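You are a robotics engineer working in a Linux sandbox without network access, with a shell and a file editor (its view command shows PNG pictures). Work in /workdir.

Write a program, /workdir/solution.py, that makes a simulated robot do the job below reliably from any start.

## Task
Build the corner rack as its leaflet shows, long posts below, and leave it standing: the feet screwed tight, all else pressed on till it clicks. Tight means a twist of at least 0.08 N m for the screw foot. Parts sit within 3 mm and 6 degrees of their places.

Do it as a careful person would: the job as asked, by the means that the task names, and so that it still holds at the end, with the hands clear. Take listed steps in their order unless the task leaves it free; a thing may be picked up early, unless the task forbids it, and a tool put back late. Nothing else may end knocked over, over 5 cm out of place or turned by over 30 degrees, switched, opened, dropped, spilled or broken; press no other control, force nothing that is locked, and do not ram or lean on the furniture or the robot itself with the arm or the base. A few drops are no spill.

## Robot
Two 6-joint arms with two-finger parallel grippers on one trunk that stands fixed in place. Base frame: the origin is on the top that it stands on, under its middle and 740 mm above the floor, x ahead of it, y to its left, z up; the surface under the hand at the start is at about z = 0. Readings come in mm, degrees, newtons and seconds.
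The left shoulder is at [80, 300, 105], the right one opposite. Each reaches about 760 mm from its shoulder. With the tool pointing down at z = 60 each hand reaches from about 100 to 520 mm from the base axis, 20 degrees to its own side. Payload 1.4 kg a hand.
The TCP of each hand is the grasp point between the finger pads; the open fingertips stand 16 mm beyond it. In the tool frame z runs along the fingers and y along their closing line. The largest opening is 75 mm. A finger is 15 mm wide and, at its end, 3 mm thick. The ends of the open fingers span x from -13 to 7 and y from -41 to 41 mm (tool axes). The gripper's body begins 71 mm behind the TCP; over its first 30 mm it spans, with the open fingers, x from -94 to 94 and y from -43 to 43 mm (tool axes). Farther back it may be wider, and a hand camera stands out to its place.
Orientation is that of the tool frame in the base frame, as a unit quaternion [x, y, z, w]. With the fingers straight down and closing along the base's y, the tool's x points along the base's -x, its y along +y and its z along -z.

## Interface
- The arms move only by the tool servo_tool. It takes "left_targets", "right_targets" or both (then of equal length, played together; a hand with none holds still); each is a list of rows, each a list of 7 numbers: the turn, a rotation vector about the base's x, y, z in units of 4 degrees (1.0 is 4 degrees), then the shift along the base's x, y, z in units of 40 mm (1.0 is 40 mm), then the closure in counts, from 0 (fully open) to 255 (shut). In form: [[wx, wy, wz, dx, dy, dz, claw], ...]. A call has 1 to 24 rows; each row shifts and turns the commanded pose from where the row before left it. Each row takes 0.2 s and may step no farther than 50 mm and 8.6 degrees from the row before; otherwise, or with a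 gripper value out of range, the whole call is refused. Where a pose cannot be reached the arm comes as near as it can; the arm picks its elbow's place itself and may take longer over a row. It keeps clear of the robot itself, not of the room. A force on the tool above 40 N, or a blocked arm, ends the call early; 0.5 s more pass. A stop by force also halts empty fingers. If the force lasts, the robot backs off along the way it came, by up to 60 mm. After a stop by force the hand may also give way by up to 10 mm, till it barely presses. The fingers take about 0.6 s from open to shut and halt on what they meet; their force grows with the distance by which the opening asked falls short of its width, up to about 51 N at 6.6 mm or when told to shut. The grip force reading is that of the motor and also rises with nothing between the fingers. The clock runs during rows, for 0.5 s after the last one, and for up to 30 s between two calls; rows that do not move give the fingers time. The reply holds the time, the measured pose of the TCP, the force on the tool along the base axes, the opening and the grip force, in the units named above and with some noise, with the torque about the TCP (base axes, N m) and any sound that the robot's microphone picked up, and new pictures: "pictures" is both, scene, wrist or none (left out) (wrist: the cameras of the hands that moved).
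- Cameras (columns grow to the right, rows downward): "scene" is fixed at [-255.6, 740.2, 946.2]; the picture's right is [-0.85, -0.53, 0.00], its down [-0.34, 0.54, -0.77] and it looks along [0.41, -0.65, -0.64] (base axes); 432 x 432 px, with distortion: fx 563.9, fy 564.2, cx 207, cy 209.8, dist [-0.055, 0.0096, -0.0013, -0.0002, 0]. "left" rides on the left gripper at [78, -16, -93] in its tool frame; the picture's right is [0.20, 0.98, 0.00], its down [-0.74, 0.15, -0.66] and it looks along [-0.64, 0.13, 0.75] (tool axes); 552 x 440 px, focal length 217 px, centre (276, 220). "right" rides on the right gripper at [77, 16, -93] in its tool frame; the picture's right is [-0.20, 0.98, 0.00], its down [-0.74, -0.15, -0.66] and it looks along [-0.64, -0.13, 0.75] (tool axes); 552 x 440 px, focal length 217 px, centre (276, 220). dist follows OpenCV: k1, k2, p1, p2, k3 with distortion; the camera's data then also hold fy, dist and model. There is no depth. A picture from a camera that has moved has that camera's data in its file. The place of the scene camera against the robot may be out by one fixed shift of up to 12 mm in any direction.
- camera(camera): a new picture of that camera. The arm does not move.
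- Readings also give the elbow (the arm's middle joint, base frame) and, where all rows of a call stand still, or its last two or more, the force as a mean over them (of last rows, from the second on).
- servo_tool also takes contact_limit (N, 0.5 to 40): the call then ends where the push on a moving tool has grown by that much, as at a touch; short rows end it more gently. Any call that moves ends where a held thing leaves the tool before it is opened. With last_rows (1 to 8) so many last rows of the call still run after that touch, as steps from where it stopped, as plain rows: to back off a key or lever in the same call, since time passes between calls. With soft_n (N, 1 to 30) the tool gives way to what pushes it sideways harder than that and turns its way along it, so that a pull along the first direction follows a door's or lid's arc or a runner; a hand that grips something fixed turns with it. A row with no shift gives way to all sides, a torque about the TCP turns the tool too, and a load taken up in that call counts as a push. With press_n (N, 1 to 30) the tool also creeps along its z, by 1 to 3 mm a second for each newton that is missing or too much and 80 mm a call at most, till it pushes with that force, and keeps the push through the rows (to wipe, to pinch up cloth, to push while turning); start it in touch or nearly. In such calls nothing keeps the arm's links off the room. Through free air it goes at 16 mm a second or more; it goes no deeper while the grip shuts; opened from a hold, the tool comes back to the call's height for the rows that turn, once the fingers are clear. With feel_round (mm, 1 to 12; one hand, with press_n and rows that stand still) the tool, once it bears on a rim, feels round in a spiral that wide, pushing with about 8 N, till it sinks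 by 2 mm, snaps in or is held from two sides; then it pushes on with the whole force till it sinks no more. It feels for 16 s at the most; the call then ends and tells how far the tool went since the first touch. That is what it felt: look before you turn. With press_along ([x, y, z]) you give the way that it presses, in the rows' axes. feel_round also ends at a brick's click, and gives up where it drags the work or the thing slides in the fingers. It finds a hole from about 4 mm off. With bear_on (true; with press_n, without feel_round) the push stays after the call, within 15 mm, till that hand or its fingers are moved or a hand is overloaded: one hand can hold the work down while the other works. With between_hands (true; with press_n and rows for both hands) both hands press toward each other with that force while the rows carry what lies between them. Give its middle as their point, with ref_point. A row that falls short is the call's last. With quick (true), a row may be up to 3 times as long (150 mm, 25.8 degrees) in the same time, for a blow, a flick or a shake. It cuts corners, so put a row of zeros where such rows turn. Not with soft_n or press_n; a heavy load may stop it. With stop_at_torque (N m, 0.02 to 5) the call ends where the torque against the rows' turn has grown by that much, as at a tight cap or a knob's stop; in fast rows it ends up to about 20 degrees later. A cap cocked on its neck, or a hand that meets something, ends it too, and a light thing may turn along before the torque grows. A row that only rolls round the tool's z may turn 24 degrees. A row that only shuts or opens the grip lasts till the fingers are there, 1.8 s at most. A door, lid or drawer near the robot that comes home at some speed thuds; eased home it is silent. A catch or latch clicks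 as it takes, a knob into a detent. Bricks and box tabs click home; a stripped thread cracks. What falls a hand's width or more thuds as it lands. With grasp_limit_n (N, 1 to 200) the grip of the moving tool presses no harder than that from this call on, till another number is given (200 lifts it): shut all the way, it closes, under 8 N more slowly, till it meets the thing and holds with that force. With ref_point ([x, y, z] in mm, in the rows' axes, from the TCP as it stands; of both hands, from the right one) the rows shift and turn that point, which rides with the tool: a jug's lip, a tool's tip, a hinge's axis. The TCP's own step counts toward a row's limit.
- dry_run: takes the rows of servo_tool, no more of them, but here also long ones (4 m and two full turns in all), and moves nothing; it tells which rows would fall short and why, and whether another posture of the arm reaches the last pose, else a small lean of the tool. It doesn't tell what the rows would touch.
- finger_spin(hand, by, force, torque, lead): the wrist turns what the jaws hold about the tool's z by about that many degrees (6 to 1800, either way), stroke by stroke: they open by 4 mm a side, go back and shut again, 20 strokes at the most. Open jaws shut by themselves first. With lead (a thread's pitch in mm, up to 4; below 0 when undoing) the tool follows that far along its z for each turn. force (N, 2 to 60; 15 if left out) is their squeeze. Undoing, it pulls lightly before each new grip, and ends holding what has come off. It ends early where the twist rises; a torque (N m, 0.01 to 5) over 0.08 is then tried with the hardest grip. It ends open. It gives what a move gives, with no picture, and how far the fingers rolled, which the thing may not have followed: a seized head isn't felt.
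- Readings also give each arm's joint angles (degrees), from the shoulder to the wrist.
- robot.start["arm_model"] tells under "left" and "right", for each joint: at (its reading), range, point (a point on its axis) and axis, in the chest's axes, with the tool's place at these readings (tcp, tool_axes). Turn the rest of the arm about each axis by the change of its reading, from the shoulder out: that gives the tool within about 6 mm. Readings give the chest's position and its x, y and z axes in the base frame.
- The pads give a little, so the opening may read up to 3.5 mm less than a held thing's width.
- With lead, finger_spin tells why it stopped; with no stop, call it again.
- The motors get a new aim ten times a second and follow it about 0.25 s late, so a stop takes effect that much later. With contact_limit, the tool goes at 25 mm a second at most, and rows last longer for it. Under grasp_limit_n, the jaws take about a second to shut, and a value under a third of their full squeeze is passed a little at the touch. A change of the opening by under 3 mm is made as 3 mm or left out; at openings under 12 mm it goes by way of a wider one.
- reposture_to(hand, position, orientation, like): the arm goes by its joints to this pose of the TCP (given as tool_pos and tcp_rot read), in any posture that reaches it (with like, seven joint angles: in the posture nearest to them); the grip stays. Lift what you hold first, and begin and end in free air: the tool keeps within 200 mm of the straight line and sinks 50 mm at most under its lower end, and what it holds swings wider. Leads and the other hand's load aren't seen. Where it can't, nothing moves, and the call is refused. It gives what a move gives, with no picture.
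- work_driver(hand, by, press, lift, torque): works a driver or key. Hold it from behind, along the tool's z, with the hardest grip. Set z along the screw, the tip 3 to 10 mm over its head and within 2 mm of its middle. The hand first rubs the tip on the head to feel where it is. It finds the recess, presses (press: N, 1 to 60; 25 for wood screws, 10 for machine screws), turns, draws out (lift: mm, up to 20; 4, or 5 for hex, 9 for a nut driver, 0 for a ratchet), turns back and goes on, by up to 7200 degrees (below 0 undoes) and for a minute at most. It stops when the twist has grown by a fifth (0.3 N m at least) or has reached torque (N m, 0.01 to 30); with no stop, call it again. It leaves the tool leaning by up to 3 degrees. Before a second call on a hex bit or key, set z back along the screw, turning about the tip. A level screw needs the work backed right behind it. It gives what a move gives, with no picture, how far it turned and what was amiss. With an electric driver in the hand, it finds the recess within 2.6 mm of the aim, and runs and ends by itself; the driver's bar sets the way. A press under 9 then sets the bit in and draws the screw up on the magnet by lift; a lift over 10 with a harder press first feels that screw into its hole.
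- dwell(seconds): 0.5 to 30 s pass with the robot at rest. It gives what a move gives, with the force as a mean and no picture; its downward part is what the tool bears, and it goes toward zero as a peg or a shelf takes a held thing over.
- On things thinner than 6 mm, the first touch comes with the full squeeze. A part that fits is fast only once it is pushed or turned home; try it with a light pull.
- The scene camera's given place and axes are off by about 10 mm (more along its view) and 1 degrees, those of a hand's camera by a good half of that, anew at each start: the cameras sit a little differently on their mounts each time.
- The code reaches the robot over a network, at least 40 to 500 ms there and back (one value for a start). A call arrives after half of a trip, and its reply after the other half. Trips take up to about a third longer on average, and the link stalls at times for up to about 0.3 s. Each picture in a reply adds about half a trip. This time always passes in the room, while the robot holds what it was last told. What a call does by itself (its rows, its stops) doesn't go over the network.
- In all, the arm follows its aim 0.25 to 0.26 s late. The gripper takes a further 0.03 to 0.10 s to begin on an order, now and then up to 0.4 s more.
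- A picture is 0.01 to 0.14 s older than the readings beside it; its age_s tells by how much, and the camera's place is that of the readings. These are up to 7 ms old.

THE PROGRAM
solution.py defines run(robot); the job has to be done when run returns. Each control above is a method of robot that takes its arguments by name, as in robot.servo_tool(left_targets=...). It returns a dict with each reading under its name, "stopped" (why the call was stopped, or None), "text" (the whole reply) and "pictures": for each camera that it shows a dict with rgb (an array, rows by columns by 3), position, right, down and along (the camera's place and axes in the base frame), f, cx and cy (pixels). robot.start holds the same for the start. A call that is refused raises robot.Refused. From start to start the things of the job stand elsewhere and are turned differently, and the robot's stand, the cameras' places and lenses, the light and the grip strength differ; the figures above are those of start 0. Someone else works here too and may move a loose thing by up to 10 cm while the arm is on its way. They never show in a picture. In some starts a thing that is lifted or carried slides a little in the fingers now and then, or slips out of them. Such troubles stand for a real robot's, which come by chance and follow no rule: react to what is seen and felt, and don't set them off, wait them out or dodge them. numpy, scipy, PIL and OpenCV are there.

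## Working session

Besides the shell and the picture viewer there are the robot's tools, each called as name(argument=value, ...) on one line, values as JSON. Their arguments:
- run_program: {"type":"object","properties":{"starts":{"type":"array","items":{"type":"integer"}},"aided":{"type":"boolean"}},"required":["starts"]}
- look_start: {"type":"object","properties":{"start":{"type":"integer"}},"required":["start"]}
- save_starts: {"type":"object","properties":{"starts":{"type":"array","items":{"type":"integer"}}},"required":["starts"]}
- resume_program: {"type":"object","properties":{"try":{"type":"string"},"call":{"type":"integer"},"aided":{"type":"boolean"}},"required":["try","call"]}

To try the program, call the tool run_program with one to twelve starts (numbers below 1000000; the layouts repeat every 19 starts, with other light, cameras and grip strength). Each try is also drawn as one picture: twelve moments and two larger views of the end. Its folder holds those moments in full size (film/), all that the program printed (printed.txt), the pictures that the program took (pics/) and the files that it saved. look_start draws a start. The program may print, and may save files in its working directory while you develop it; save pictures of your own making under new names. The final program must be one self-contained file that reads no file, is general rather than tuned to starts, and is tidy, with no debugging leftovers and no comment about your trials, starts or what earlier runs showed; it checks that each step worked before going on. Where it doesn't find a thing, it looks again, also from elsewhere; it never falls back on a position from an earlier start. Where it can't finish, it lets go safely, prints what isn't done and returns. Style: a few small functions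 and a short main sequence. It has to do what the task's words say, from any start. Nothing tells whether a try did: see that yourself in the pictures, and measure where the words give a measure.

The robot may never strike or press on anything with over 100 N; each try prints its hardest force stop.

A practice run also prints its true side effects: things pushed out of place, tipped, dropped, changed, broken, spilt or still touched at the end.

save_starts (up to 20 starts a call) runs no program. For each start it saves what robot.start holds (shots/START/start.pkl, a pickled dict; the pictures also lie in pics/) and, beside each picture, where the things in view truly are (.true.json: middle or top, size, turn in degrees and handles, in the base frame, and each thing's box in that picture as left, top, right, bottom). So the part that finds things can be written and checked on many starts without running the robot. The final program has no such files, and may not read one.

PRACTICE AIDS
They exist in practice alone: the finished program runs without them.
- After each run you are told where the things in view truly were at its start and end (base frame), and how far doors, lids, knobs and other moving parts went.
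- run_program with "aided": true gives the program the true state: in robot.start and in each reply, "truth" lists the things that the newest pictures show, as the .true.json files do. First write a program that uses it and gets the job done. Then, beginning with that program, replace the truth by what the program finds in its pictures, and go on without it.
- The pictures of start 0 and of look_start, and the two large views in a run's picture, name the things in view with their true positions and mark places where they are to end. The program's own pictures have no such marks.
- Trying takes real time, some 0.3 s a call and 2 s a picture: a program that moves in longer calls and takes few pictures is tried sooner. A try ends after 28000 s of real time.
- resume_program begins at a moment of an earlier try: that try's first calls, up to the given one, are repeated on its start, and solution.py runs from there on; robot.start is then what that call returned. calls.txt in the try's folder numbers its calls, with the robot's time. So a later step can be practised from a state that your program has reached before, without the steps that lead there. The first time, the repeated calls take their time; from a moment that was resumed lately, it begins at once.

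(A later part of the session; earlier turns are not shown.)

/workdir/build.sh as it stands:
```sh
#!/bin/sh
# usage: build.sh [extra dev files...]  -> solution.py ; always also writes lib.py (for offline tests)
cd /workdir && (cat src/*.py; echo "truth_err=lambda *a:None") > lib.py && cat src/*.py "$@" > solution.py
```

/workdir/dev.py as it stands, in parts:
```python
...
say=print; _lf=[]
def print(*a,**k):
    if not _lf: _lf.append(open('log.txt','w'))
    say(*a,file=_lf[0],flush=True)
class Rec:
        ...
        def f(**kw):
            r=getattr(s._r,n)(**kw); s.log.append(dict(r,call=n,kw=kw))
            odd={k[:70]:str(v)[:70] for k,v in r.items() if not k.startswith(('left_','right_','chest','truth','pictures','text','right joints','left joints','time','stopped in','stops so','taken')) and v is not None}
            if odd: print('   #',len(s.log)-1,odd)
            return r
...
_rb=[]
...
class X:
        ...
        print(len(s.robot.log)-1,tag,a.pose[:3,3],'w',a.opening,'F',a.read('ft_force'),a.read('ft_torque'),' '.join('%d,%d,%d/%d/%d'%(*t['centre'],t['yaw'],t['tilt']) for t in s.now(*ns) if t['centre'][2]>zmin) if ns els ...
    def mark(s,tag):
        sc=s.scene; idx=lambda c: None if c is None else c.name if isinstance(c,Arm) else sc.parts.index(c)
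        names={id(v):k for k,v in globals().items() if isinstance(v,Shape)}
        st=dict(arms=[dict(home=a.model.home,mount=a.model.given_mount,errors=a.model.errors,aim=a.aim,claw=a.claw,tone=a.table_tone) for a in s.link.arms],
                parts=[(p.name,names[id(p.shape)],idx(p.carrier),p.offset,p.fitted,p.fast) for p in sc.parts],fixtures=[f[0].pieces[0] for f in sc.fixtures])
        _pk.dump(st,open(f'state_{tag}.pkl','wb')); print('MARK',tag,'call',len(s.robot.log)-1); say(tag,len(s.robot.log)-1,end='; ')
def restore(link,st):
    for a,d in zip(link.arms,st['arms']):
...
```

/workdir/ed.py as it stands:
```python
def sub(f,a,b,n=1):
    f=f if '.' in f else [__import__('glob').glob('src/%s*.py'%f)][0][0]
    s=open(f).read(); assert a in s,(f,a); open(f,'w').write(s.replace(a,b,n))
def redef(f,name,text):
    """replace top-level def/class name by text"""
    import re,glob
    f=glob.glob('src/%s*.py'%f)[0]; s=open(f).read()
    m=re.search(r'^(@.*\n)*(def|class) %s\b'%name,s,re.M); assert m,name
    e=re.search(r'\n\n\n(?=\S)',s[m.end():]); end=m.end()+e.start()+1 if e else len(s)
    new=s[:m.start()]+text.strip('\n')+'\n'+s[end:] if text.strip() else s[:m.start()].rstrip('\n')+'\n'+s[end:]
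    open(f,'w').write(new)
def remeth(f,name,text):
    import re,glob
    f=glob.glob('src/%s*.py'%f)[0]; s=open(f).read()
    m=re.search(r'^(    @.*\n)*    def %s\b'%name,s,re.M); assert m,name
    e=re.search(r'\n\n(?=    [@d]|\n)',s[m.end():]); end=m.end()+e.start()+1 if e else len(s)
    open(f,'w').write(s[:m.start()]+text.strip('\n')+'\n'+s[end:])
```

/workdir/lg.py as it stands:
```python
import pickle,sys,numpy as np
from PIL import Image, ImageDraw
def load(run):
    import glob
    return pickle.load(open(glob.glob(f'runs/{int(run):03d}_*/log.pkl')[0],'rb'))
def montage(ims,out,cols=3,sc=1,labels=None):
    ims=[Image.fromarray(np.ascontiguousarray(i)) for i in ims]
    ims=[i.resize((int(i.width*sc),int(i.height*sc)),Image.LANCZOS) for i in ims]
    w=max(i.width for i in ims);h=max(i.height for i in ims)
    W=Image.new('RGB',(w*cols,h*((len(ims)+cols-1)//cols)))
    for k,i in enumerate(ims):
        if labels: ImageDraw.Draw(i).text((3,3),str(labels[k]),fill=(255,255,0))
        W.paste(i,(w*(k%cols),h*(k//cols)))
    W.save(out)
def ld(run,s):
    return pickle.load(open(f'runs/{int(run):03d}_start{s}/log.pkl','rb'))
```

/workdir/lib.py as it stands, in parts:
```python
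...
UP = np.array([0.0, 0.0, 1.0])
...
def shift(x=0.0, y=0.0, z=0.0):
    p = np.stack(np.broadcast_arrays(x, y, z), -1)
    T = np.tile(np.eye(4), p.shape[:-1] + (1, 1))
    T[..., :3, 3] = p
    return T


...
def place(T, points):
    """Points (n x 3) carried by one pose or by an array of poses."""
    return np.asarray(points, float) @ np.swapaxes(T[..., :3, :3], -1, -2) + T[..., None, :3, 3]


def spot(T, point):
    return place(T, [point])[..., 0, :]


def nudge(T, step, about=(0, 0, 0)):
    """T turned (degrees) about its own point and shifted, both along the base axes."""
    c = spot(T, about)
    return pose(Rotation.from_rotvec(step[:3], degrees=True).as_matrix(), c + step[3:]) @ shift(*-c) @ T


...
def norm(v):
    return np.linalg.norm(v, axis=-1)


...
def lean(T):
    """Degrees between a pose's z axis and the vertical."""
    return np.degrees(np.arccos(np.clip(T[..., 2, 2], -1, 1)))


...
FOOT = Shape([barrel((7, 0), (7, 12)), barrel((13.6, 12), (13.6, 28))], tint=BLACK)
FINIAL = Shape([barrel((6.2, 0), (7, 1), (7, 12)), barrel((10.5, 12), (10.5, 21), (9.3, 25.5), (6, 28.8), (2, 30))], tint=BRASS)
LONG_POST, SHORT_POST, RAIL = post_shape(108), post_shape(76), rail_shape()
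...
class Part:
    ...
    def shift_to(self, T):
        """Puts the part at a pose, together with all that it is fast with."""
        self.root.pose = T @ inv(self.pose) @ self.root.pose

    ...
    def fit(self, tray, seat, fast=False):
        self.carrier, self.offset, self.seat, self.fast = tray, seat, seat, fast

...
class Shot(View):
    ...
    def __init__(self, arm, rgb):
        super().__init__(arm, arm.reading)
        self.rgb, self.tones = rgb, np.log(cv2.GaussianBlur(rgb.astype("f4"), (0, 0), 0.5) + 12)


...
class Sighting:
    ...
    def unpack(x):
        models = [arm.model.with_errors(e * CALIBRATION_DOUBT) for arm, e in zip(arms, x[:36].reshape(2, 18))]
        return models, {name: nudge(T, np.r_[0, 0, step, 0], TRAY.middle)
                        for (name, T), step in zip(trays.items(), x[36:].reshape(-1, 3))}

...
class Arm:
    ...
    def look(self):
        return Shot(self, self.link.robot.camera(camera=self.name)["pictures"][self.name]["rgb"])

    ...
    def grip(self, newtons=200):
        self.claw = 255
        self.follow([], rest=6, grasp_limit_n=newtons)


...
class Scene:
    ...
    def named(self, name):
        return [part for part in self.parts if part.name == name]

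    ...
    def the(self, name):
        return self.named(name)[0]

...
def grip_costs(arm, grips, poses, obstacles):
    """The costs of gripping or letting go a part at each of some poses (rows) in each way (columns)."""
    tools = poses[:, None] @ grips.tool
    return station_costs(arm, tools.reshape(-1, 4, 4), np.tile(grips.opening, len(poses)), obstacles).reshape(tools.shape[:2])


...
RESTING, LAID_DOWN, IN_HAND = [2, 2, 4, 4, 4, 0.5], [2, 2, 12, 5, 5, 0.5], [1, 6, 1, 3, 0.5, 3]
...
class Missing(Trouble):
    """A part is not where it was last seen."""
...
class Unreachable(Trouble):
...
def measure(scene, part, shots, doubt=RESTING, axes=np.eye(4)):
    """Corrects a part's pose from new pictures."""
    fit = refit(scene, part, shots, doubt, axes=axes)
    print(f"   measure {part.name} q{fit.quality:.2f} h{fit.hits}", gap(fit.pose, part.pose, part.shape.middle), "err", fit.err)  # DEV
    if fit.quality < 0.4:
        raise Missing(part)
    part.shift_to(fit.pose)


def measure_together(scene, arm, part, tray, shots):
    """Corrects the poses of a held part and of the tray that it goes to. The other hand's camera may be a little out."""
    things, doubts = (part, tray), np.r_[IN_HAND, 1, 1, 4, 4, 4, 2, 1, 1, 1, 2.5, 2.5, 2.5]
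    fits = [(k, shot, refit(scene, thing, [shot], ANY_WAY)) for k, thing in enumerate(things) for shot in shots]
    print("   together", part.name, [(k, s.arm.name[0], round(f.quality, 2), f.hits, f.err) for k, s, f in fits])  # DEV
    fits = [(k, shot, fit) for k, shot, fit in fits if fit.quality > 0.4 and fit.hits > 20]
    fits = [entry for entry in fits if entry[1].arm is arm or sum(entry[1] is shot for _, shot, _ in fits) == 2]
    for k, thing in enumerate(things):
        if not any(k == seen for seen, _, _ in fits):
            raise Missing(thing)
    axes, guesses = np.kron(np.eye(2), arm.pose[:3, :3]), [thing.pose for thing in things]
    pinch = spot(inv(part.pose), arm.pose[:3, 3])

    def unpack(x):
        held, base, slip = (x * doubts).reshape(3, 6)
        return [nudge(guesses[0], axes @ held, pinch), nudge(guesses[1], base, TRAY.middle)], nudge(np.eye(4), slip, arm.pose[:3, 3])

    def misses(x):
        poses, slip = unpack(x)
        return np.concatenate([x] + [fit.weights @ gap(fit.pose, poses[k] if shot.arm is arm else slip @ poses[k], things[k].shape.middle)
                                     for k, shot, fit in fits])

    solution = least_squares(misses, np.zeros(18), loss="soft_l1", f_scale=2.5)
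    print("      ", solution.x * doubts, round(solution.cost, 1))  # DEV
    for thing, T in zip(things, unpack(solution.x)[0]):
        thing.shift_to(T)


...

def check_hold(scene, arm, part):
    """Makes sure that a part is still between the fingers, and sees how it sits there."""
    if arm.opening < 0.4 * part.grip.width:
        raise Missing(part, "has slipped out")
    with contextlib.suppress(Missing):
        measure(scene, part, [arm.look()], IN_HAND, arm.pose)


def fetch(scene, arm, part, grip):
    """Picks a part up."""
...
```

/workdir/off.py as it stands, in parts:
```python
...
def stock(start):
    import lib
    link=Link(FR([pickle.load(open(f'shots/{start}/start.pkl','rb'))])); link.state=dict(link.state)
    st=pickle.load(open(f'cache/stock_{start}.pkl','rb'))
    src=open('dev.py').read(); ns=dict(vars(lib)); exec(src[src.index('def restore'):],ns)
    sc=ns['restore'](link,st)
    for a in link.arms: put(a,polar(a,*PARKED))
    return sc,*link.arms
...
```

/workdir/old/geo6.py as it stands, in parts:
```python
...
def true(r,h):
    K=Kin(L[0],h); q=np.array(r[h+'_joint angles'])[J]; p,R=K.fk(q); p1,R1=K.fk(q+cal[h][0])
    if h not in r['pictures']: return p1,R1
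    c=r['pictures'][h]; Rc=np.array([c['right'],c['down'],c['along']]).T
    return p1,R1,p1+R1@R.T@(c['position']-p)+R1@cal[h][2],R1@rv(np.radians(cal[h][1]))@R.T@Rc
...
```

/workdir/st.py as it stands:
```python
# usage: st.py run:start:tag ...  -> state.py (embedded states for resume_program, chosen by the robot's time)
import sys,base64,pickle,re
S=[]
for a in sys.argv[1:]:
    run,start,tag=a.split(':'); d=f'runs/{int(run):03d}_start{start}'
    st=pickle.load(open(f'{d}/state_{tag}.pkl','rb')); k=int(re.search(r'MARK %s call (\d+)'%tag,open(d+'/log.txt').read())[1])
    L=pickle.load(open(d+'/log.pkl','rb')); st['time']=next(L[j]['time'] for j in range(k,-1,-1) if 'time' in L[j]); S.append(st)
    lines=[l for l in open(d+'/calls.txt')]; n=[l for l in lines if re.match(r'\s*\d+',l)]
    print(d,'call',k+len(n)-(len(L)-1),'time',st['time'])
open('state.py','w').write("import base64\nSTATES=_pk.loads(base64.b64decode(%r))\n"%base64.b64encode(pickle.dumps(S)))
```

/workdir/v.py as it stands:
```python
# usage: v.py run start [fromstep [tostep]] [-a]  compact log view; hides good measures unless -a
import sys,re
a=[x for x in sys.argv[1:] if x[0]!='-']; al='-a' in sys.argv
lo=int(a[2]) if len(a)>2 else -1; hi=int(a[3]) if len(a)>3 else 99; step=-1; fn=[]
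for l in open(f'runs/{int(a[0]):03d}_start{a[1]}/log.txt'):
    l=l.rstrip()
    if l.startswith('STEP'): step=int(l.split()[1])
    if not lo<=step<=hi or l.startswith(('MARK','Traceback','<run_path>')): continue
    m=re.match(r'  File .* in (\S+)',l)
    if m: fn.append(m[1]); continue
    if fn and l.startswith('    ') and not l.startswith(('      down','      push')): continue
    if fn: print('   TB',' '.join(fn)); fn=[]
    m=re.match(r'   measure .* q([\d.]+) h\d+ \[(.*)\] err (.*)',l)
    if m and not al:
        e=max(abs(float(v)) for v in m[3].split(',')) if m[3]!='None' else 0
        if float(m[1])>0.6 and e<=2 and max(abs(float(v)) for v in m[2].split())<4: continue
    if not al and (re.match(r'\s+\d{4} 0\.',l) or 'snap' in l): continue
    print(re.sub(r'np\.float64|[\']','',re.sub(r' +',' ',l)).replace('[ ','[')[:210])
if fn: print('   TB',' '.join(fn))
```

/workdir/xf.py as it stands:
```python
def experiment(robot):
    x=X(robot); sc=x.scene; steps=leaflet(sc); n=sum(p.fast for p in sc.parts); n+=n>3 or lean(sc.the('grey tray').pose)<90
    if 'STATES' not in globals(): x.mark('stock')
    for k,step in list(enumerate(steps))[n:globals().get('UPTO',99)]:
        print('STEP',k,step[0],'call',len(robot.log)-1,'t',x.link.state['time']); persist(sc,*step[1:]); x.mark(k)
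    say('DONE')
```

```bash
cd /workdir && python3 v.py 33 2 -a | cut -c1-170; python3 v.py 32 2 3 3 | head -3
```

```text
STEP 12 finial call 0 t 1759.7
== finial right [181.5 32.5 10.5] 4.8 tilt 80
 measure finial q0.92 h59 [-0.1 0.4 -0.9 -1.9 -1.7 -0. ] err -2,-1,-1
 gripped finial at 19.4 of 21.0 [-0.2 0.1 -0.1 0.4 -0.1 -0.1]
 measure finial q0.76 h25 [-1.2 3.4 0.2 0.4 0. -0.6] err -2,-1,-0
 measure finial q0.84 h27 [-2.7 0.6 0.1 0.4 0.9 0.4] err 1,1,0
 together finial [(0, r, 0.97, 31, 3,3,2), (0, l, 0.76, 29, -0,-0,-1), (1, r, 0.69, 153, -1,-2,-0), (1, l, 0.71, 427, 0,0,-1)]
 [-0.2 -2.9 0.2 3.3 0.3 -4.4 0.3 0.2 -0.7 0.8 -2.2 0.6 -0.3 -0.1 0.8 1. 1.6 -0.5] 7.1
 down -7.0 [0.2 -1.2 0.5 0.7 0.1 1.2] [0.7, -1.5, 3.0]
 # 37 {heard: snap}
 push 18 True [-0.3 0.1 -0.2 -0.3 0.1 -1. ] [2.1, -0.9, 1.8] 13.3
STEP 13 finial call 41 t 1840.8
 relocate finial right [215.3 -210.2 10.5] [273. -104.1 10.5] [12.4 12.9 13.1 12.8 18.8 12.2 11.9 11.2 10.4 15.5]
 measure finial q0.79 h48 [-0.4 0.1 -0.4 1.1 0.1 -0. ] err 1,-0,-1
 gripped finial at 29.3 of 31.1 [-0.1 0.1 0.1 -0.8 -1.3 -0.4]
 measure finial q1.00 h15 [-0.1 -0.2 0.1 0.5 -0.4 -0.2] err 1,-1,0
 measure finial q1.00 h15 [0.1 0.3 0. -0.2 0.1 0.1] err 1,0,0
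 down -7.0 [-0. -0.3 -0.3 2.2 0.3 -0.1] [-0.8, 1.1, 4.4]
 measure finial q0.74 h45 [-0. 0. 2.5 -2.6 0.7 0.1] err 1,1,-0
== finial right [270.5 -103.4 10.6] 6.6 tilt 72
 measure finial q0.85 h53 [0.3 0. -0.8 -1.6 0.7 -0. ] err -0,1,-0
 gripped finial at 19.4 of 21.0 [-0. 0.2 0. -0.9 -0.1 -1.1]
 measure finial q0.78 h25 [6.3 2.1 2.7 0.3 -1. -3.4] err 0,-0,-2
 measure finial q0.92 h24 [17.2 -4.5 0.1 1.8 3.4 2.7] err 3,6,3
 together finial [(0, r, 1.0, 27, 1,7,1), (0, l, 0.61, 20, -3,0,3), (1, r, 0.66, 565, -0,2,-1), (1, l, 0.6, 602, -1,-1,-0)]
 [0. -0.1 -0. 0.3 -0. 0. -0. 0.1 1.2 0.1 3.3 -0.1 0. 0. 0. 0. 0. 0. ] 0.4
 down 5.0 [0.9 -1.2 0.2 1.6 1.4 13.6] [0.6, -1.0, 3.9]
 together finial [(0, r, 0.93, 25, 2,8,1), (0, l, 0.71, 29, -5,2,7), (1, r, 0.63, 539, 0,2,-1), (1, l, 0.59, 588, 0,-1,-1)]
 [-0.7 10.5 0.3 -0. 0.5 -5.5 -0. 0.1 -0.1 0.5 0.2 -0.1 -0.2 0. -0.4 -0.8 -2.8 0.7] 8.0
 down -4.0 [0.8 -0.9 0.7 1.4 1.6 3.9] [1.8, -1.0, 2.5]
 # 122 {heard: snap}
 push 18 True [-0.2 -0.2 0.1 0. 0.5 -1.1] [-4.6, -0.4, -3.7] 15.5
STEP 14 finial call 126 t 2034.2
 push out finial [321.5 -438.5 10.5] [-29.3 6.2 0. ] 8.504701554748369
 measure finial q0.65 h44 [0.5 -0.1 -0.6 -0.2 -0.2 -0.1] err -1,-2,-1
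 seek: lost [] 9
 push out finial [287.2 -436.7 10.5] [-97.8 20.8 0. ] 12.987555200010725
 measure finial q0.60 h40 [0.4 0. -1.1 -1.1 -0.6 -0.1] err 0,-1,0
 seek: lost [] 9
 push out finial [218.5 -436.6 10.5] [-28.2 10.3 0. ] 16.124638679673495
 measure finial q0.71 h49 [0.2 0.5 0.9 -0.8 -0.5 -0.1] err 1,-1,-1
 stock guard rail q0.53 h181 [-4. -1.7 -1.8 -2.2 -0.1 -0.4]
 seek: lost [] 9
 relocate finial right [166.9 -401. 10.6] [199.5 37.3 10.5] [10.7 11.3 10. 10.2 8.8]
 measure finial q0.70 h43 [0.2 0.2 0.5 -0.2 0.4 -0.1] err -0,-1,-0
 gripped finial at 29.6 of 31.3 [0.2 -0. -0.1 -0.5 -0. 0.4]
 measure finial q0.89 h16 [-0.1 0.2 0. 0.2 0.1 -0.1] err 1,-1,-0
 measure finial q0.88 h15 [0.5 0.6 -0. 0.3 -0.1 -0.1] err 0,-0,-1
 down -7.0 [0.2 0. 0.1 0.8 1. -0.6] [0.0, 1.6, 5.3]
 measure finial q0.60 h39 [0.1 -0. -1.6 -6.8 3.4 -0.1] err -0,-0,-1
== finial left [192.6 40.7 10.4] 5.0 tilt 80
 measure finial q0.82 h56 [0.3 -0.1 0.1 -0.4 1. -0. ] err -1,1,-1
 gripped finial at 19.4 of 21.0 [0.1 0. -0. -0.6 0.4 -0.1]
 measure finial q0.84 h32 [5.1 -1.4 -0.3 0.2 0.1 -1.1] err -0,1,-0
 measure finial q0.86 h31 [1.5 -0.1 -0. 0.3 -0.5 0.4] err 2,-4,1
 together finial [(0, l, 1.0, 36, 2,-6,2), (0, r, 1.0, 28, 1,2,-2), (1, l, 0.47, 107, -0,2,-2), (1, r, 0.76, 604, -0,2,-1)]
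 [0.4 -2. -0.2 2.7 -0.4 -3.8 0.9 0.3 -0.1 1.6 1.4 -0.9 -1. -0.2 -0.3 -0.1 0.6 -0.1] 8.6
 down -4.0 [-0.3 -1.9 -0.5 0.6 0. 2.4] [3.3, 0.1, 2.1]
 # 298 {heard: snap}
 push 18 True [0.5 0.4 0. -2. 0.1 -1.1] [5.9, 0.5, 2.3] 11.2
STEP 15 guard rail call 302 t 2377.4
there is no better place for the guard rail; trying again
 seek: lost [] 9
there is no better place for the guard rail; trying again
 seek: lost [] 9
there is no better place for the guard rail; trying again
 stock guard rail q0.52 h181 [-0.7 -2. 0.5 2.1 -0.6 -0.3]
 seek: lost [] 9
== guard rail right [516.2 -361.5 13.5] 8.4 tilt 61
 measure guard rail q0.68 h200 [4.6 3.5 -0.9 0.1 -1.1 -0.1] err 1,0,0
 gripped guard rail at 5.5 of 6.4 [0. 0. -0.1 -0.3 -0. -1.7]
 measure guard rail q0.66 h174 [-0.2 -0.8 0.9 2. 1.7 -1. ] err 3,3,-1
 measure guard rail q0.80 h219 [-0.1 -0. 0.6 -0.9 -1. 0.9] err -1,2,1
 together guard rail [(0, r, 0.81, 217, -1,1,2), (0, l, 0.7, 143, -0,-1,-1), (1, r, 0.81, 391, -2,2,1), (1, l, 0.65, 595, -2,-1,-1)]
 [-0. 0.1 -0. -0.2 0.1 -0. -0.2 0.2 0.2 -2.3 1.4 1.8 0.1 0.2 -0. 0.6 -2.5 -1.9] 5.8
 down -7.0 [0.4 -0.4 0.1 -0.5 1.3 -1.3] [3.2, 0.6, 4.1]
 # 404 {heard: snap}
 push 18 True [-0. 0.2 -0. 0.4 0.4 -1.2] [-4.0, -0.4, -3.0] 16.5
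STEP 3 turning the grey tray over call 371 t 851.6
 site 420 -60 120 6.5 21.1 [(3.4, inf), (1.8, inf), (1.7, inf), (inf, 10.2), (inf, 10.2), (inf, 10.2)]
 relocate finial left [244.4 -46.5 10.5] [180.7 38.1 10.5] [8. 6.8 6.4 6.4 9. 7.6 7.3 7.1 7. 8.7]
```

View /workdir/runs/033_start2/film.png

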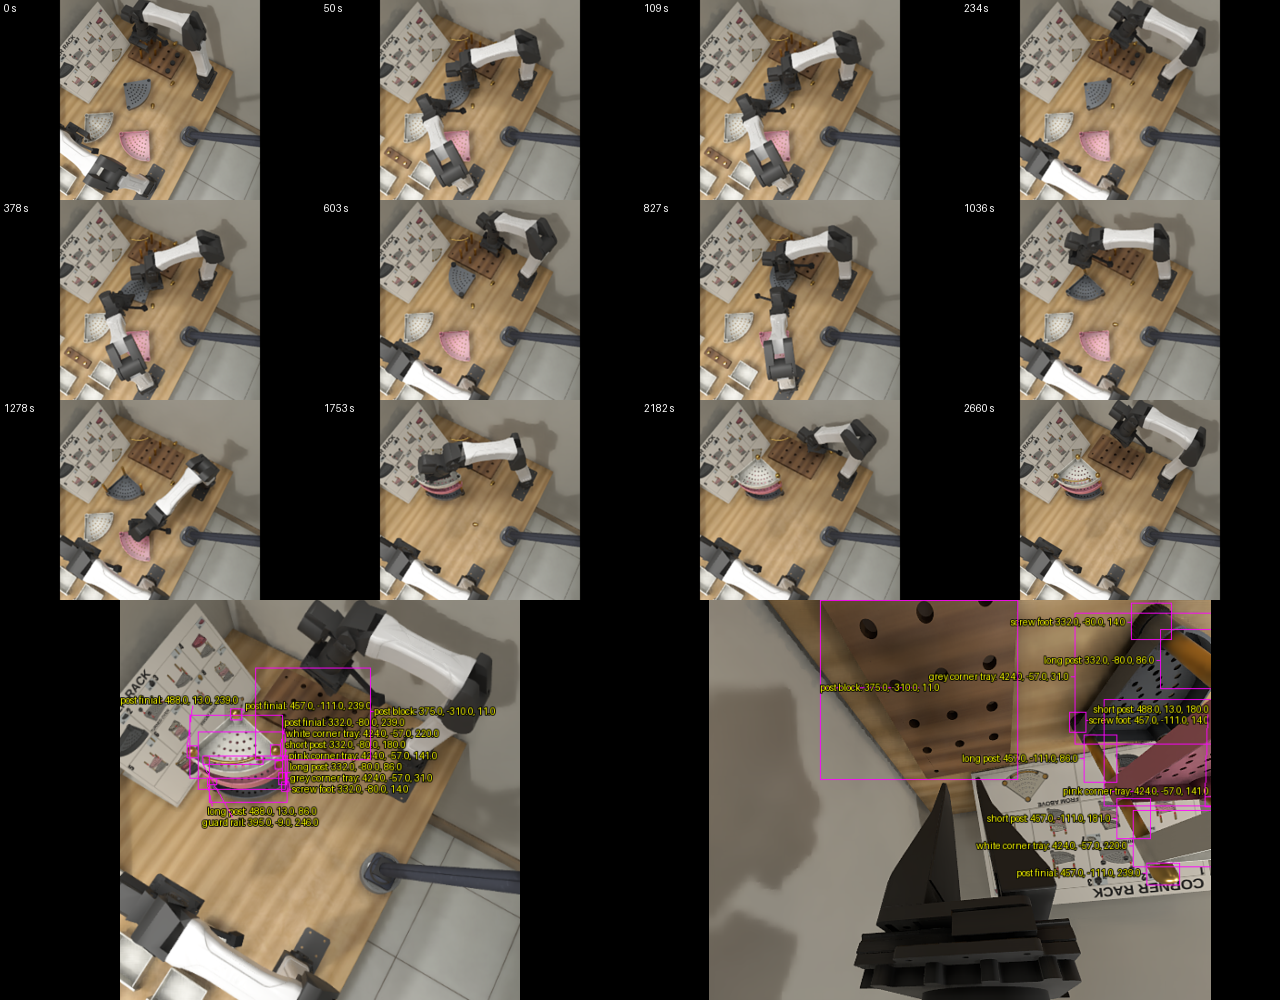

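```bash
cd /workdir; sed -n '1,/^def solid/p' src/d_find.py
```

```text
# ---------------------------------------------------------------- finding the block and the small parts

RANDOM = np.random.default_rng(0)
VOXEL = 3.0
FLAT, STANDING, ANY_WAY = [0.2, 0.2, 4, 5, 5, 0.3], [4, 4, 4, 3, 3, 0.3], [6, 6, 6, 4, 4, 4]


def top_view(shots, xs, ys, z):
    """Tones against the table's on a level, as the median of the pictures that show each point."""
    points = np.stack(grid(xs, ys, [z]), 1)
    tones = np.ma.masked_all((len(shots), len(points), 3))
    for layer, shot in zip(tones, shots):
        seen = shot.sees(points)
        layer[seen] = sample(shot.tones, shot.project(points[seen])) - shot.arm.table_tone
    return np.ma.median(tones, axis=0).filled(0).reshape(len(xs), len(ys), 3)


def look_up(volume, low, points):
    """A voxel volume's values at points; zero outside it."""
    cells = np.rint((points - low) / VOXEL).astype(int)
    inside = ((cells >= 0) & (cells < volume.shape)).all(-1)
    return volume[tuple(np.moveaxis(cells * inside[..., None], -1, 0))] * inside


def climb(score, poses, freedom, keep=120):
    """Improves the best of many poses by random steps. Returns them best first, with their scores."""
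    poses = poses[np.argsort(-np.concatenate([score(chunk) for chunk in np.array_split(poses, 20)]))[:keep]]
    for size in np.geomspace(8, 1, 14):
        steps = RANDOM.normal(size=(16 * len(poses), 6)) * freedom * size
        steps[:len(poses)] = 0
        tried = np.tile(poses, (16, 1, 1))
        tried[:, :3, :3] = Rotation.from_rotvec(steps[:, :3], degrees=True).as_matrix() @ tried[:, :3, :3]
        tried[:, :3, 3] += steps[:, 3:]
        scores = score(tried).reshape(16, -1)
        poses = tried.reshape(16, -1, 4, 4)[scores.argmax(0), np.arange(len(poses))]
    order = np.argsort(-scores.max(0))
    return poses[order], scores.max(0)[order]


def find_block(shots):
    """The fit of the block: a rectangle that is browner than the table around it and dark at its holes."""
    low = np.array([40.0, -660, 0])
    tones = top_view(shots, np.arange(low[0], 660, VOXEL), np.arange(low[1], 100, VOXEL), BLOCK_TOP)[:, :, None]
    brown, dark = np.clip(tones @ [0.75, -1, 0], 0, 0.25), np.clip(gaussian_filter(tones @ BLACK, 1.5), 0.3, 1)
    inner, outer = [BLOCK.edges[:320:3, :3] * [1 + d / 142, 1 + d / 84, 0] for d in (-7, 9)]
    holes = np.stack(grid(list(BLOCK_ROWS.values()), BLOCK_COLUMNS, [0]), 1)

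    def score(poses):
        contrast = look_up(brown, low, place(poses, inner)) - look_up(brown, low, place(poses, outer))
        return contrast.mean(-1) + 0.3 * look_up(dark, low, place(poses, holes)).mean(-1)

    x, y, yaw = grid(np.arange(180, 520, 12), np.arange(-540, -100, 12), np.arange(0, 360, 6))
    best = climb(score, shift(x, y) @ turn(2, yaw), [0, 0, 0.4, 1, 1, 0])[0][0]
    return Fit(BLOCK, best, best_views(shots, BLOCK, best, (), 6), FLAT, spans=(6, 5, 4, 3, 2, 1.5))


def tinted(shot, tint):
    """The pixels of a part's colour, with its highlights filled in."""
    mask = (shot.tones - shot.arm.table_tone) @ tint > (0.22 if tint is BRASS else 0.6)
    return cv2.erode(cv2.dilate(mask.astype("u1"), np.ones((7, 7))), np.ones((5, 5)))


def silhouette(shot, shape, T):
    """The pixels that a shape covers, and a few more around."""
    mask = np.zeros(SIZE[::-1], "u1")
    for piece in shape.pieces:
        cv2.fillConvexPoly(mask, cv2.convexHull(np.clip(shot.project(place(T, piece)), -3000, 3000).astype("i4")), 1)
    return cv2.dilate(mask, np.ones((11, 11)))


def on_mask(shot, mask, points):
    return look_up(mask.T, 0, shot.project(points) * VOXEL) > 0


class Cloud:
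    """The voxels of a region that have a colour in the pictures that show them, known things left out."""

    def __init__(self, shots, tint, low, high, known):
        axes = [np.arange(a, b, VOXEL) for a, b in zip(low, high)]
        points, self.shots, self.low, self.size = np.stack(grid(*axes), 1), shots, np.array(low), list(map(len, axes))
        votes = np.array([on_mask(s, tinted(s, tint), points) for s in shots])
        self.likely = votes.sum(0) >= 2
        self.points, self.votes = points[self.likely], votes[:, self.likely]
        self.seen = np.array([s.sees(self.points, known) for s in shots])
        for shape, T in known:
            if shape.tint is tint:
                self.remove(shape, T)

    def remove(self, shape, T):
        self.seen &= ~np.array([on_mask(s, silhouette(s, shape, T), self.points) for s in self.shots])

    def search(self, shape):
        """Distinct poses at which a shape fills the cloud, best first."""
        share = np.clip(2 * (self.votes & self.seen).sum(0) / (self.seen.sum(0) + 1.0) - 0.7, 0, 1)
        if (share > 0.3).sum() < 10:
            return []
        volume, count = np.zeros(self.size), 40000
        volume.ravel()[self.likely] = share
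        core = shape.middle + RANDOM.uniform(-1, 1, (8000, 3)) * shape.half
        core, volume = core[shape.distance(core) < -1.5][:60], gaussian_filter(volume, 0.7)
        yaw, tilt = RANDOM.uniform(0, 360, (2, count))
        poses = shift(*RANDOM.choice(self.points[share > 0.3], count).T) @ turn(2, yaw) @ turn(1, tilt)
        poses, scores = climb(lambda T: look_up(volume, self.low, place(T, core - shape.middle)).mean(-1),
                              poses @ shift(*(shape.middle - RANDOM.choice(core, count)).T), [2, 2, 2, 0.6, 0.6, 0.6])
        found = []
        for T in poses[scores > 0.15] @ shift(*-shape.middle):
            if all(shape.distance(place(inv(other) @ T, core)).mean() > 1 for other in found):
                found.append(T)
        return found[:4]


def rested(shape, T):
    """A pose that nearly touches the table, brought down onto it."""
    lowest = place(T, shape.skin)[:, 2].min()
    return shift(z=-lowest * (lowest < 3.5)) @ T


def best_views(shots, shape, T, blockers, count):
    """The pictures that show the most of a part, and largest."""
    points = place(T, shape.skin[::len(shape.skin) // 30 + 1])
    worth = [s.sees(points, blockers).mean() / norm(s.camera[:3, 3] - points.mean(0)) for s in shots]
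    return [shots[k] for k in np.argsort(worth)[::-1][:count]]


def find_loose(shape, cloud, blockers):
    """The fit of the best match of a shape in a cloud, or None."""
    fits = []
    for T in cloud.search(shape):
        views, guesses, doubt = best_views(cloud.shots, shape, T, blockers, 4), [T], ANY_WAY
        if shape in (FOOT, FINIAL):
            ways = [np.eye(4), turn(0, 180), *turn(2, np.arange(0, 360, 30)) @ turn(1, 90)]
            guesses = [rested(shape, shift(*spot(T, shape.middle)) @ way @ shift(*-shape.middle)) for way in ways]
            doubt = [1, 1, 15, 4, 4, 3]
        fit = max((Fit(shape, guess, views, doubt, blockers, (4, 3, 2, 1.5)) for guess in guesses), key=lambda f: f.quality)
        fits.append(Fit(shape, fit.pose, views, doubt, blockers))
        if fits[-1].quality > 0.62:
            break
    return max((f for f in fits if f.quality > 0.42 and f.hits > 40), key=lambda f: f.quality, default=None)


def solid(corners):
```

```bash
cd /workdir && python3 - <<'E'
from ed import *
redef('d','rested','''
def rested(shape, T):
    """A pose in which a small part nearly lies on the table, made to lie there on its nearest broad side."""
    corners = np.vstack(shape.pieces)
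    if shape.tint is None or place(T, corners)[:, 2].min() > 3.5:
        return T
    hull = ConvexHull(corners)
    a, b, c = corners[hull.simplices.T]
    areas = norm(np.cross(b - a, c - a))
    sides = hull.equations[areas > areas.max() / 8, :3] @ T[:3, :3].T
    down = sides[sides[:, 2].argmin()]
    T = nudge(T, np.r_[np.degrees(np.cross(down, -UP)) * (down[2] < -0.99), 0, 0, 0], shape.middle)
    return shift(z=-place(T, corners)[:, 2].min()) @ T
''')
sub('h_sk','''        raise Missing(part)
    part.shift_to(fit.pose)
''','''        raise Missing(part)
    part.shift_to(fit.pose if part.carrier else rested(part.shape, fit.pose))
''')
sub('h_st','''            part.shift_to(fit.pose)
''','''            part.shift_to(fit.pose if part.carrier else rested(part.shape, fit.pose))
''')
redef('h_sk','check_hold','''
def check_hold(scene, arm, part):
    """Makes sure that a part is still between the fingers, and sees how one that sticks far out sits there."""
    if arm.opening < 0.4 * part.grip.width:
        raise Missing(part, "has slipped out")
    if part.shape.reach > 60:
        with contextlib.suppress(Missing):
            measure(scene, part, [arm.look()], IN_HAND, arm.pose)
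''')
sub('h_sk','''    print("      ", solution.x * doubts''','''    dump("together", part=scene.parts.index(part), tray=scene.parts.index(tray), arm=arm.name, shots=[s.k for s in shots], scene=scene, out=unpack(solution.x)[0])  # DEV
    print("      ", solution.x * doubts''')
sub('c','''        self.rgb, self.tones =''','''        self.k = call_number()  # DEV
        self.rgb, self.tones =''')
sub('dev.py','''    def mark(s,tag):
        sc=s.scene; idx''','''    def mark(s,tag):
        _pk.dump(state_of(s.scene),open(f'state_{tag}.pkl','wb')); print('MARK',tag,'call',len(s.robot.log)-1); say(tag,len(s.robot.log)-1,end='; ')
def call_number(): return len(_rb[0].log)-1 if _rb else 0
def dump(kind,scene,**kw):
    with open('dumps.pkl','ab') as f: _pk.dump(dict(kw,kind=kind,state=state_of(scene),k=call_number()),f)
def state_of(sc):
        idx''')
sub('dev.py','''for a in s.link.arms],''','''for a in sc.arms],''')
sub('dev.py','''        _pk.dump(st,open(f'state_{tag}.pkl','wb')); print('MARK',tag,'call',len(s.robot.log)-1); say(tag,len(s.robot.log)-1,end='; ')
def restore''','''        return st
def restore''')
sub('build.sh','echo "truth_err=lambda *a:None"','echo "truth_err=call_number=dump=lambda *a,**k:None"')
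E
./build.sh dev.py state.py xf.py; python3 - <<'E'
from off import *
import json
print([ (s.reach.round()) for s in (FOOT,FINIAL,LONG_POST,SHORT_POST,RAIL)])
for st in range(19):
    sc,L,R=stock(st); r=sc.the('guard rail'); T=rested(RAIL,r.pose)
    tr=[t for f in ('scene','right') for t in (lambda j:j if isinstance(j,list) else j.get('things',j))(json.load(open(f'shots/{st}/pics/000_{f}.true.json'))) if 'rail' in t['name']]
    print(st,r.middle,round(lean(r.pose)),round(lean(T)),spot(T,(5.5,0,25)),tr[0]['centre'] if tr else None,tr[0]['tilt'] if tr else None,[ (round(lean(f.pose)),round(lean(rested(FINIAL,f.pose)))) for f in sc.named('finial')])
E
```

```text
[np.float64(20.0), np.float64(16.0), np.float64(54.0), np.float64(39.0), np.float64(66.0)]
0 [ 451.  -481.     5.7] 69 72 [ 451.  -480.2    5.4] [451.0, -480.0, 4.0] 71 [(89, 90), (90, 90), (90, 90)]
1 [ 451.1 -183.3    4.1] 74 72 [ 451.8 -183.6    5.4] [451.0, -183.0, 4.0] 72 [(90, 90), (89, 90), (90, 90)]
2 [ 515.4 -361.7   14.3] 45 45 [ 515.4 -361.8   16.5] [515.0, -363.0, 15.0] 43 [(90, 90), (90, 90), (89, 90)]
3 [ 488.4 -410.5   27.6] 4 4 [ 489.8 -410.5   29. ] [489.0, -410.0, 30.0] 4 [(90, 90), (90, 90), (89, 90)]
4 [493.3 -99.7   4. ] 71 72 [492.6 -99.5   5.4] [493.0, -101.0, 4.0] 72 [(90, 90), (1, 1), (90, 90)]
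5 [ 488.2 -411.2   28.2] 5 5 [ 489.5 -411.2   29.6] [489.0, -410.0, 30.0] 4 [(89, 90), (89, 90), (90, 90)]
6 [ 509.1 -376.3    3.8] 72 72 [ 509.7 -376.9    5.4] [511.0, -377.0, 4.0] 72 [(90, 90), (90, 90), (89, 90)]
7 [ 487.7 -447.6   28. ] 6 6 [ 489.  -447.8   29.4] [487.0, -447.0, 30.0] 4 [(90, 90), (91, 90), (90, 90)]
8 [ 459.3 -292.9   23.9] 3 0 [ 460.8 -292.8   25. ] [460.0, -293.0, 30.0] 4 [(90, 90), (90, 90), (90, 90)]
9 [ 489.9 -311.    24.4] 2 0 [ 491.4 -310.9   25. ] [489.0, -310.0, 30.0] 4 [(90, 90), (89, 90), (90, 90)]
10 [ 465.7 -316.3   24.7] 4 0 [ 467.1 -316.3   25. ] [466.0, -316.0, 30.0] 4 [(90, 90), (89, 90), (89, 90)]
11 [ 203.1 -137.1    3.9] 71 72 [ 203.9 -137.3    5.4] [204.0, -137.0, 4.0] 72 [(89, 90), (90, 90), (89, 90)]
12 [ 275.7 -108.8    3.9] 72 72 [ 274.9 -108.8    5.4] [274.0, -110.0, 4.0] 72 [(90, 90), (90, 90), (90, 90)]
13 [ 458.3 -316.1   24.2] 3 0 [ 459.7 -316.3   25. ] [460.0, -302.0, 30.0] 4 [(90, 90), (91, 90), (90, 90)]
14 [ 402.3 -420.2   24.6] 5 0 [ 403.7 -420.2   25. ] [404.0, -420.0, 30.0] 4 [(90, 90), (91, 90), (90, 90)]
15 [ 457.9 -420.5   28.7] 4 4 [ 459.3 -420.4   30.1] [460.0, -420.0, 30.0] 4 [(90, 90), (90, 90), (89, 90)]
16 [ 421.5 -390.4   15.9] 107 107 [ 421.6 -392.1   17. ] [422.0, -392.0, 16.0] 107 [(90, 90), (90, 90), (89, 90)]
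17 [ 434.5 -401.3   28.8] 3 3 [ 435.9 -401.4   30.1] [436.0, -402.0, 30.0] 4 [(89, 90), (90, 90), (90, 90)]
18 [ 511.5 -381.9    4.6] 70 72 [ 512.1 -382.5    5.4] [512.0, -382.0, 4.0] 72 [(89, 90), (90, 90), (91, 90)]
```

```bash
cd /workdir && python3 - <<'E'
from ed import *
sub('d','''    corners = np.vstack(shape.pieces)
    if shape.tint is None or place(T, corners)[:, 2].min() > 3.5:
        return T
''','''    corners = np.vstack(shape.pieces)
    if shape.tint is None or shape is RAIL and lean(T) < 30 or place(T, corners)[:, 2].min() > 3.5:
        return T
''')
E
./build.sh dev.py state.py xf.py; python3 - <<'E'
from off import *
for st in (8,9,10,13,14):
    f=f'cache/stock_{st}.pkl'; d=pickle.load(open(f,'rb'))
    d['parts']=[(p[0],p[1],p[2],shift(z=5.5)@p[3],*p[4:]) if p[0]=='guard rail' else p for p in d['parts']]
    pickle.dump(d,open(f,'wb'))
E
export OMP_NUM_THREADS=1 OPENBLAS_NUM_THREADS=1; (python3 t.py 0 2 4 6 8 10 12 14 16 18 > /tmp/t0.txt 2>&1 &  python3 t.py 1 3 5 7 9 11 13 15 17 > /tmp/t1.txt 2>&1; wait); cat /tmp/t0.txt /tmp/t1.txt | grep "START\|OK\|FAIL\|Error" | paste - - | cut -c1-150
```

```text
Still running in the background as job /tmp/bash_jobs.1000/a9014b11e31b (pid 7646).
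```

```bash
cd /workdir && cat /tmp/t0.txt /tmp/t1.txt | grep "START\|OK\|FAIL\|Error" | paste - - | cut -c1-150; awk '/START (4|8|9|15|11|16) /{p=1;print;next} /START/{p=0} p' /tmp/t0.txt /tmp/t1.txt | grep -v "post\|tray\|handover" | cut -c1-150 | sed 's/np.float64//g'
```

```text
== START 0 rail [ 451.  -481.     5.7]	   OK 38 58 s
== START 2 rail [ 515.4 -361.7   14.3]	   OK 47 67 s
== START 4 rail [493.3 -99.7   4. ]	   FAIL the fingers cannot get round the finial
== START 6 rail [ 509.1 -376.3    3.8]	   OK 38 63 s
== START 8 rail [ 459.3 -292.9   29.4]	   OK 43 46 s
== START 10 rail [ 465.7 -316.3   30.2]	   OK 38 46 s
== START 12 rail [ 275.7 -108.8    3.9]	   OK 32 12 s
== START 14 rail [ 402.3 -420.2   30.1]	   OK 24 37 s
== START 16 rail [ 421.5 -390.4   15.9]	   FAIL there is no better place for the guard rail
== START 18 rail [ 511.5 -381.9    4.6]	   OK 40 86 s
== START 1 rail [ 451.1 -183.3    4.1]	   OK 53 32 s
== START 3 rail [ 488.4 -410.5   27.6]	   OK 35 30 s
== START 5 rail [ 488.2 -411.2   28.2]	   OK 33 85 s
== START 7 rail [ 487.7 -447.6   28. ]	   OK 21 43 s
== START 9 rail [ 489.9 -311.    29.9]	   OK 29 50 s
== START 11 rail [ 203.1 -137.1    3.9]	   OK 33 48 s
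== START 13 rail [ 458.3 -316.1   29.7]	   OK 35 53 s
== START 15 rail [ 457.9 -420.5   28.7]	   OK 31 160 s
== START 17 rail [ 434.5 -401.3   28.8]	   OK 36 31 s
== START 4 rail [493.3 -99.7   4. ]
   site 280 -80 75 7.0 36.0 [(inf, 10.2), (2.2, inf), (2.5, 30.4), (inf, 11.4), (inf, 33.5), (inf, 11.7)]
   relocate guard rail right [493.3 -99.7   4. ] [ 444.2 -127.4    3.8] [10.9 12.9  9.4  9.  10.6]
   relocate finial right [ 207.8 -211.6   10.5] [161.9 -12.6  10.5] [15.8 14.8 14.3 13.5 13.5 11.1 11.7 13.4 12.2 12. ]
== finial right [161.9 -12.6  10.5] 6.7 tilt 80
   push out finial [ 276.  -421.5   10.5] [-99.8   7.    0. ] 14.181798583080607
   relocate finial right [ 206.2 -416.6   10.5] [213.9  86.3  10.5] [14.8 13.2 18.1 14.9 12.8]
== finial left [213.9  86.3  10.5] 4.9 tilt 64
   FAIL the fingers cannot get round the finial
== START 8 rail [ 459.3 -292.9   29.4]
   site 380 -20 210 7.5 22.8 [(2.2, inf), (3.2, inf), (1.4, 32.1), (inf, 11.5), (7.3, 11.2), (inf, 11.2)]
   relocate finial right [233.3 -82.2  10.5] [150.2   5.6  10.5] [12.6  9.6 10.9 10.7  9.8  9.1 11.2  9.8  8.7 10. ]
== finial left [150.2   5.6  10.5] 5.3 tilt 80
   push out finial [ 400.7 -397.7   10.5] [30.  0.  0.] 17.322123316160237
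   push out finial [ 430.7 -397.7   10.5] [-29.3  -6.2   0. ] 15.278537803177922
   push out finial [ 401.4 -403.9   10.5] [30.  0.  0.] 10.29289343882662
   push out finial [ 431.4 -403.9   10.5] [-28.2 -10.3   0. ] 13.103745634227597
   relocate finial right [ 403.2 -414.2   10.5] [231.5  61.2  10.5] [14.3 13.8 15.3 13.  14.4]
== finial left [231.5  61.2  10.5] 4.7 tilt 72
   relocate finial right [ 555.3 -378.9   10.5] [182.4  34.4  10.5] [ 9.9 10.7  9.5 12.9 14.1]
== finial left [182.4  34.4  10.5] 5.2 tilt 90
== guard rail right [ 459.3 -292.9   29.4] 2.2 tilt 45
   OK 43 46 s
== START 16 rail [ 421.5 -390.4   15.9]
   site 360 -120 45 9.0 32.0 [(inf, 10.7), (2.0, inf), (1.7, 30.5), (5.4, 11.5), (inf, 11.3), (inf, 11.8)]
== finial right [259.8 -54.2  10.5] 5.5 tilt 64
   relocate finial right [ 210.7 -296.6   10.5] [147.1   7.5  10.5] [14.8 14.6 16.1 15.2 14.4 11.3 11.5 11.3 12.  12.5]
== finial left [147.1   7.5  10.5] 5.3 tilt 80
   relocate finial right [ 563.  -337.4   10.5] [187.6 -24.2  10.5] [13.8 10.9 10.8 19.6 14.9]
== finial right [187.6 -24.2  10.5] 5.3 tilt 72
   FAIL there is no better place for the guard rail
== START 9 rail [ 489.9 -311.    29.9]
   site 380 -80 150 7.3 23.8 [(3.6, inf), (3.1, inf), (1.3, 30.5), (6.9, 11.4), (inf, 11.8), (inf, 11.3)]
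   relocate finial right [ 466.7 -207.    10.5] [194.3 -34.9  10.5] [15.3 13.7 15.2 13.6 15.4 15.4 10.4 10.4 10.  17.3]
== finial right [194.3 -34.9  10.5] 4.9 tilt 72
== finial right [172.3 -95.8  10.5] 5.8 tilt 100
   push out finial [ 229.4 -432.3   10.5] [-29.3   6.2   0. ] 13.501905589714413
   push out finial [ 200.  -426.    10.5] [-24.3  17.6   0. ] 15.71365629443949
   relocate finial right [ 175.7 -408.4   10.5] [201.7 -68.8  10.5] [14.1 11.   9.8  9.9  9.9]
== finial left [201.7 -68.8  10.5] 5.1 tilt 90
== guard rail right [ 489.9 -311.    29.9] 3.6 tilt 52
   OK 29 50 s
== START 11 rail [ 203.1 -137.1    3.9]
   site 420 -120 60 8.2 27.9 [(6.9, 10.2), (2.7, inf), (1.4, 31.4), (inf, 11.6), (inf, 11.5), (inf, 11.4)]
   relocate finial right [ 299.6 -204.2   10.5] [ 269.3 -184.7   10.5] [18.3 15.8 15.6 16.  14.  10.8 13.  12.6 12.2 10.2]
== finial right [ 269.3 -184.7   10.5] 6.0 tilt 90
   relocate finial right [ 210.5 -289.9   10.5] [174.2  36.5  10.5] [13.1 14.5 13.1 14.5 14.   8.1  8.6  9.1  9.4  9.1]
== finial left [174.2  36.5  10.5] 4.7 tilt 80
   relocate finial right [ 209.8 -336.9   10.5] [163.2 -18.7  10.5] [16.1 11.3 15.7 11.1  9. ]
== finial right [163.2 -18.7  10.5] 5.3 tilt 80
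== guard rail right [ 203.1 -137.1    3.9] 6.9 tilt 61
   OK 33 48 s
== START 15 rail [ 457.9 -420.5   28.7]
   site 380 -140 180 6.5 24.4 [(2.5, inf), (4.6, inf), (2.3, 30.5), (inf, 11.4), (8.7, 11.4), (7.6, 11.4)]
== finial left [ 174.  -112.2   10.5] 7.6 tilt 90
== finial right [ 170.5 -356.2   10.5] 8.7 tilt 80
   relocate finial right [ 191.2 -537.3   10.5] [194.1 -14.1  10.5] [14.6 15.  14.9 15.4 14.5]
== finial left [194.1 -14.1  10.5] 5.0 tilt 90
== guard rail right [ 457.9 -420.5   28.7] 2.5 tilt 45
   OK 31 160 s
```

```bash
cd /workdir && cat > top.py <<'E'
from off import *
from PIL import Image,ImageDraw
def top(sc,k=1.0,extra=()):
    im=Image.new('RGB',(int(560*k),int(560*k)),'white'); d=ImageDraw.Draw(im)
    P=lambda p:[((40-y)*k if 0 else (-y-40)*k+0,(640-x)*k) for x,y in p[:,:2]]
    def hull(c,**kw): c=c[:,:2]; d.polygon(P(c[ConvexHull(c).vertices]),**kw)
    for s,T in sc.fixtures:
        c=place(T,s.pieces[0]); c=c[c[:,2]<30] if len(c[c[:,2]<30])>2 else c; hull(c,fill=(220,220,220))
    for p in sorted(sc.parts,key=lambda p:-p.shape.reach):
        for c in p.shape.pieces: hull(place(p.pose,c),outline='red' if p.shape in(FINIAL,RAIL) else 'black')
    for s,T in extra:
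        for c in s.pieces: hull(place(T,c),outline='blue')
    return np.array(im)
if __name__=='__main__':
    import sys
    montage([top(stock(int(s))[0],0.75) for s in sys.argv[1:]],'m.png',3,labels=sys.argv[1:])
E
python3 top.py 4 16 8 9 15 2; python3 -c "
from off import *
for s in (4,16):
    sc,L,R=stock(s); print([(p.middle,round(lean(p.pose))) for p in sc.named('finial')], sc.fixtures[0][0].pieces[0][:,1].max(), sc.the('block').middle)"
```

```text
[(array([ 207.8, -211.6,   10.5]), 90), (array([ 326.7, -366.7,   24.2]), 1), (array([ 276. , -421.5,   10.5]), 90)] -454.0 [ 374.8 -310.5   10.5]
[(array([ 563. , -337.4,   10.5]), 90), (array([ 210.7, -296.6,   10.5]), 90), (array([259.8, -54.2,  10.5]), 89)] -454.0 [ 378.2 -301.8   10.4]
```

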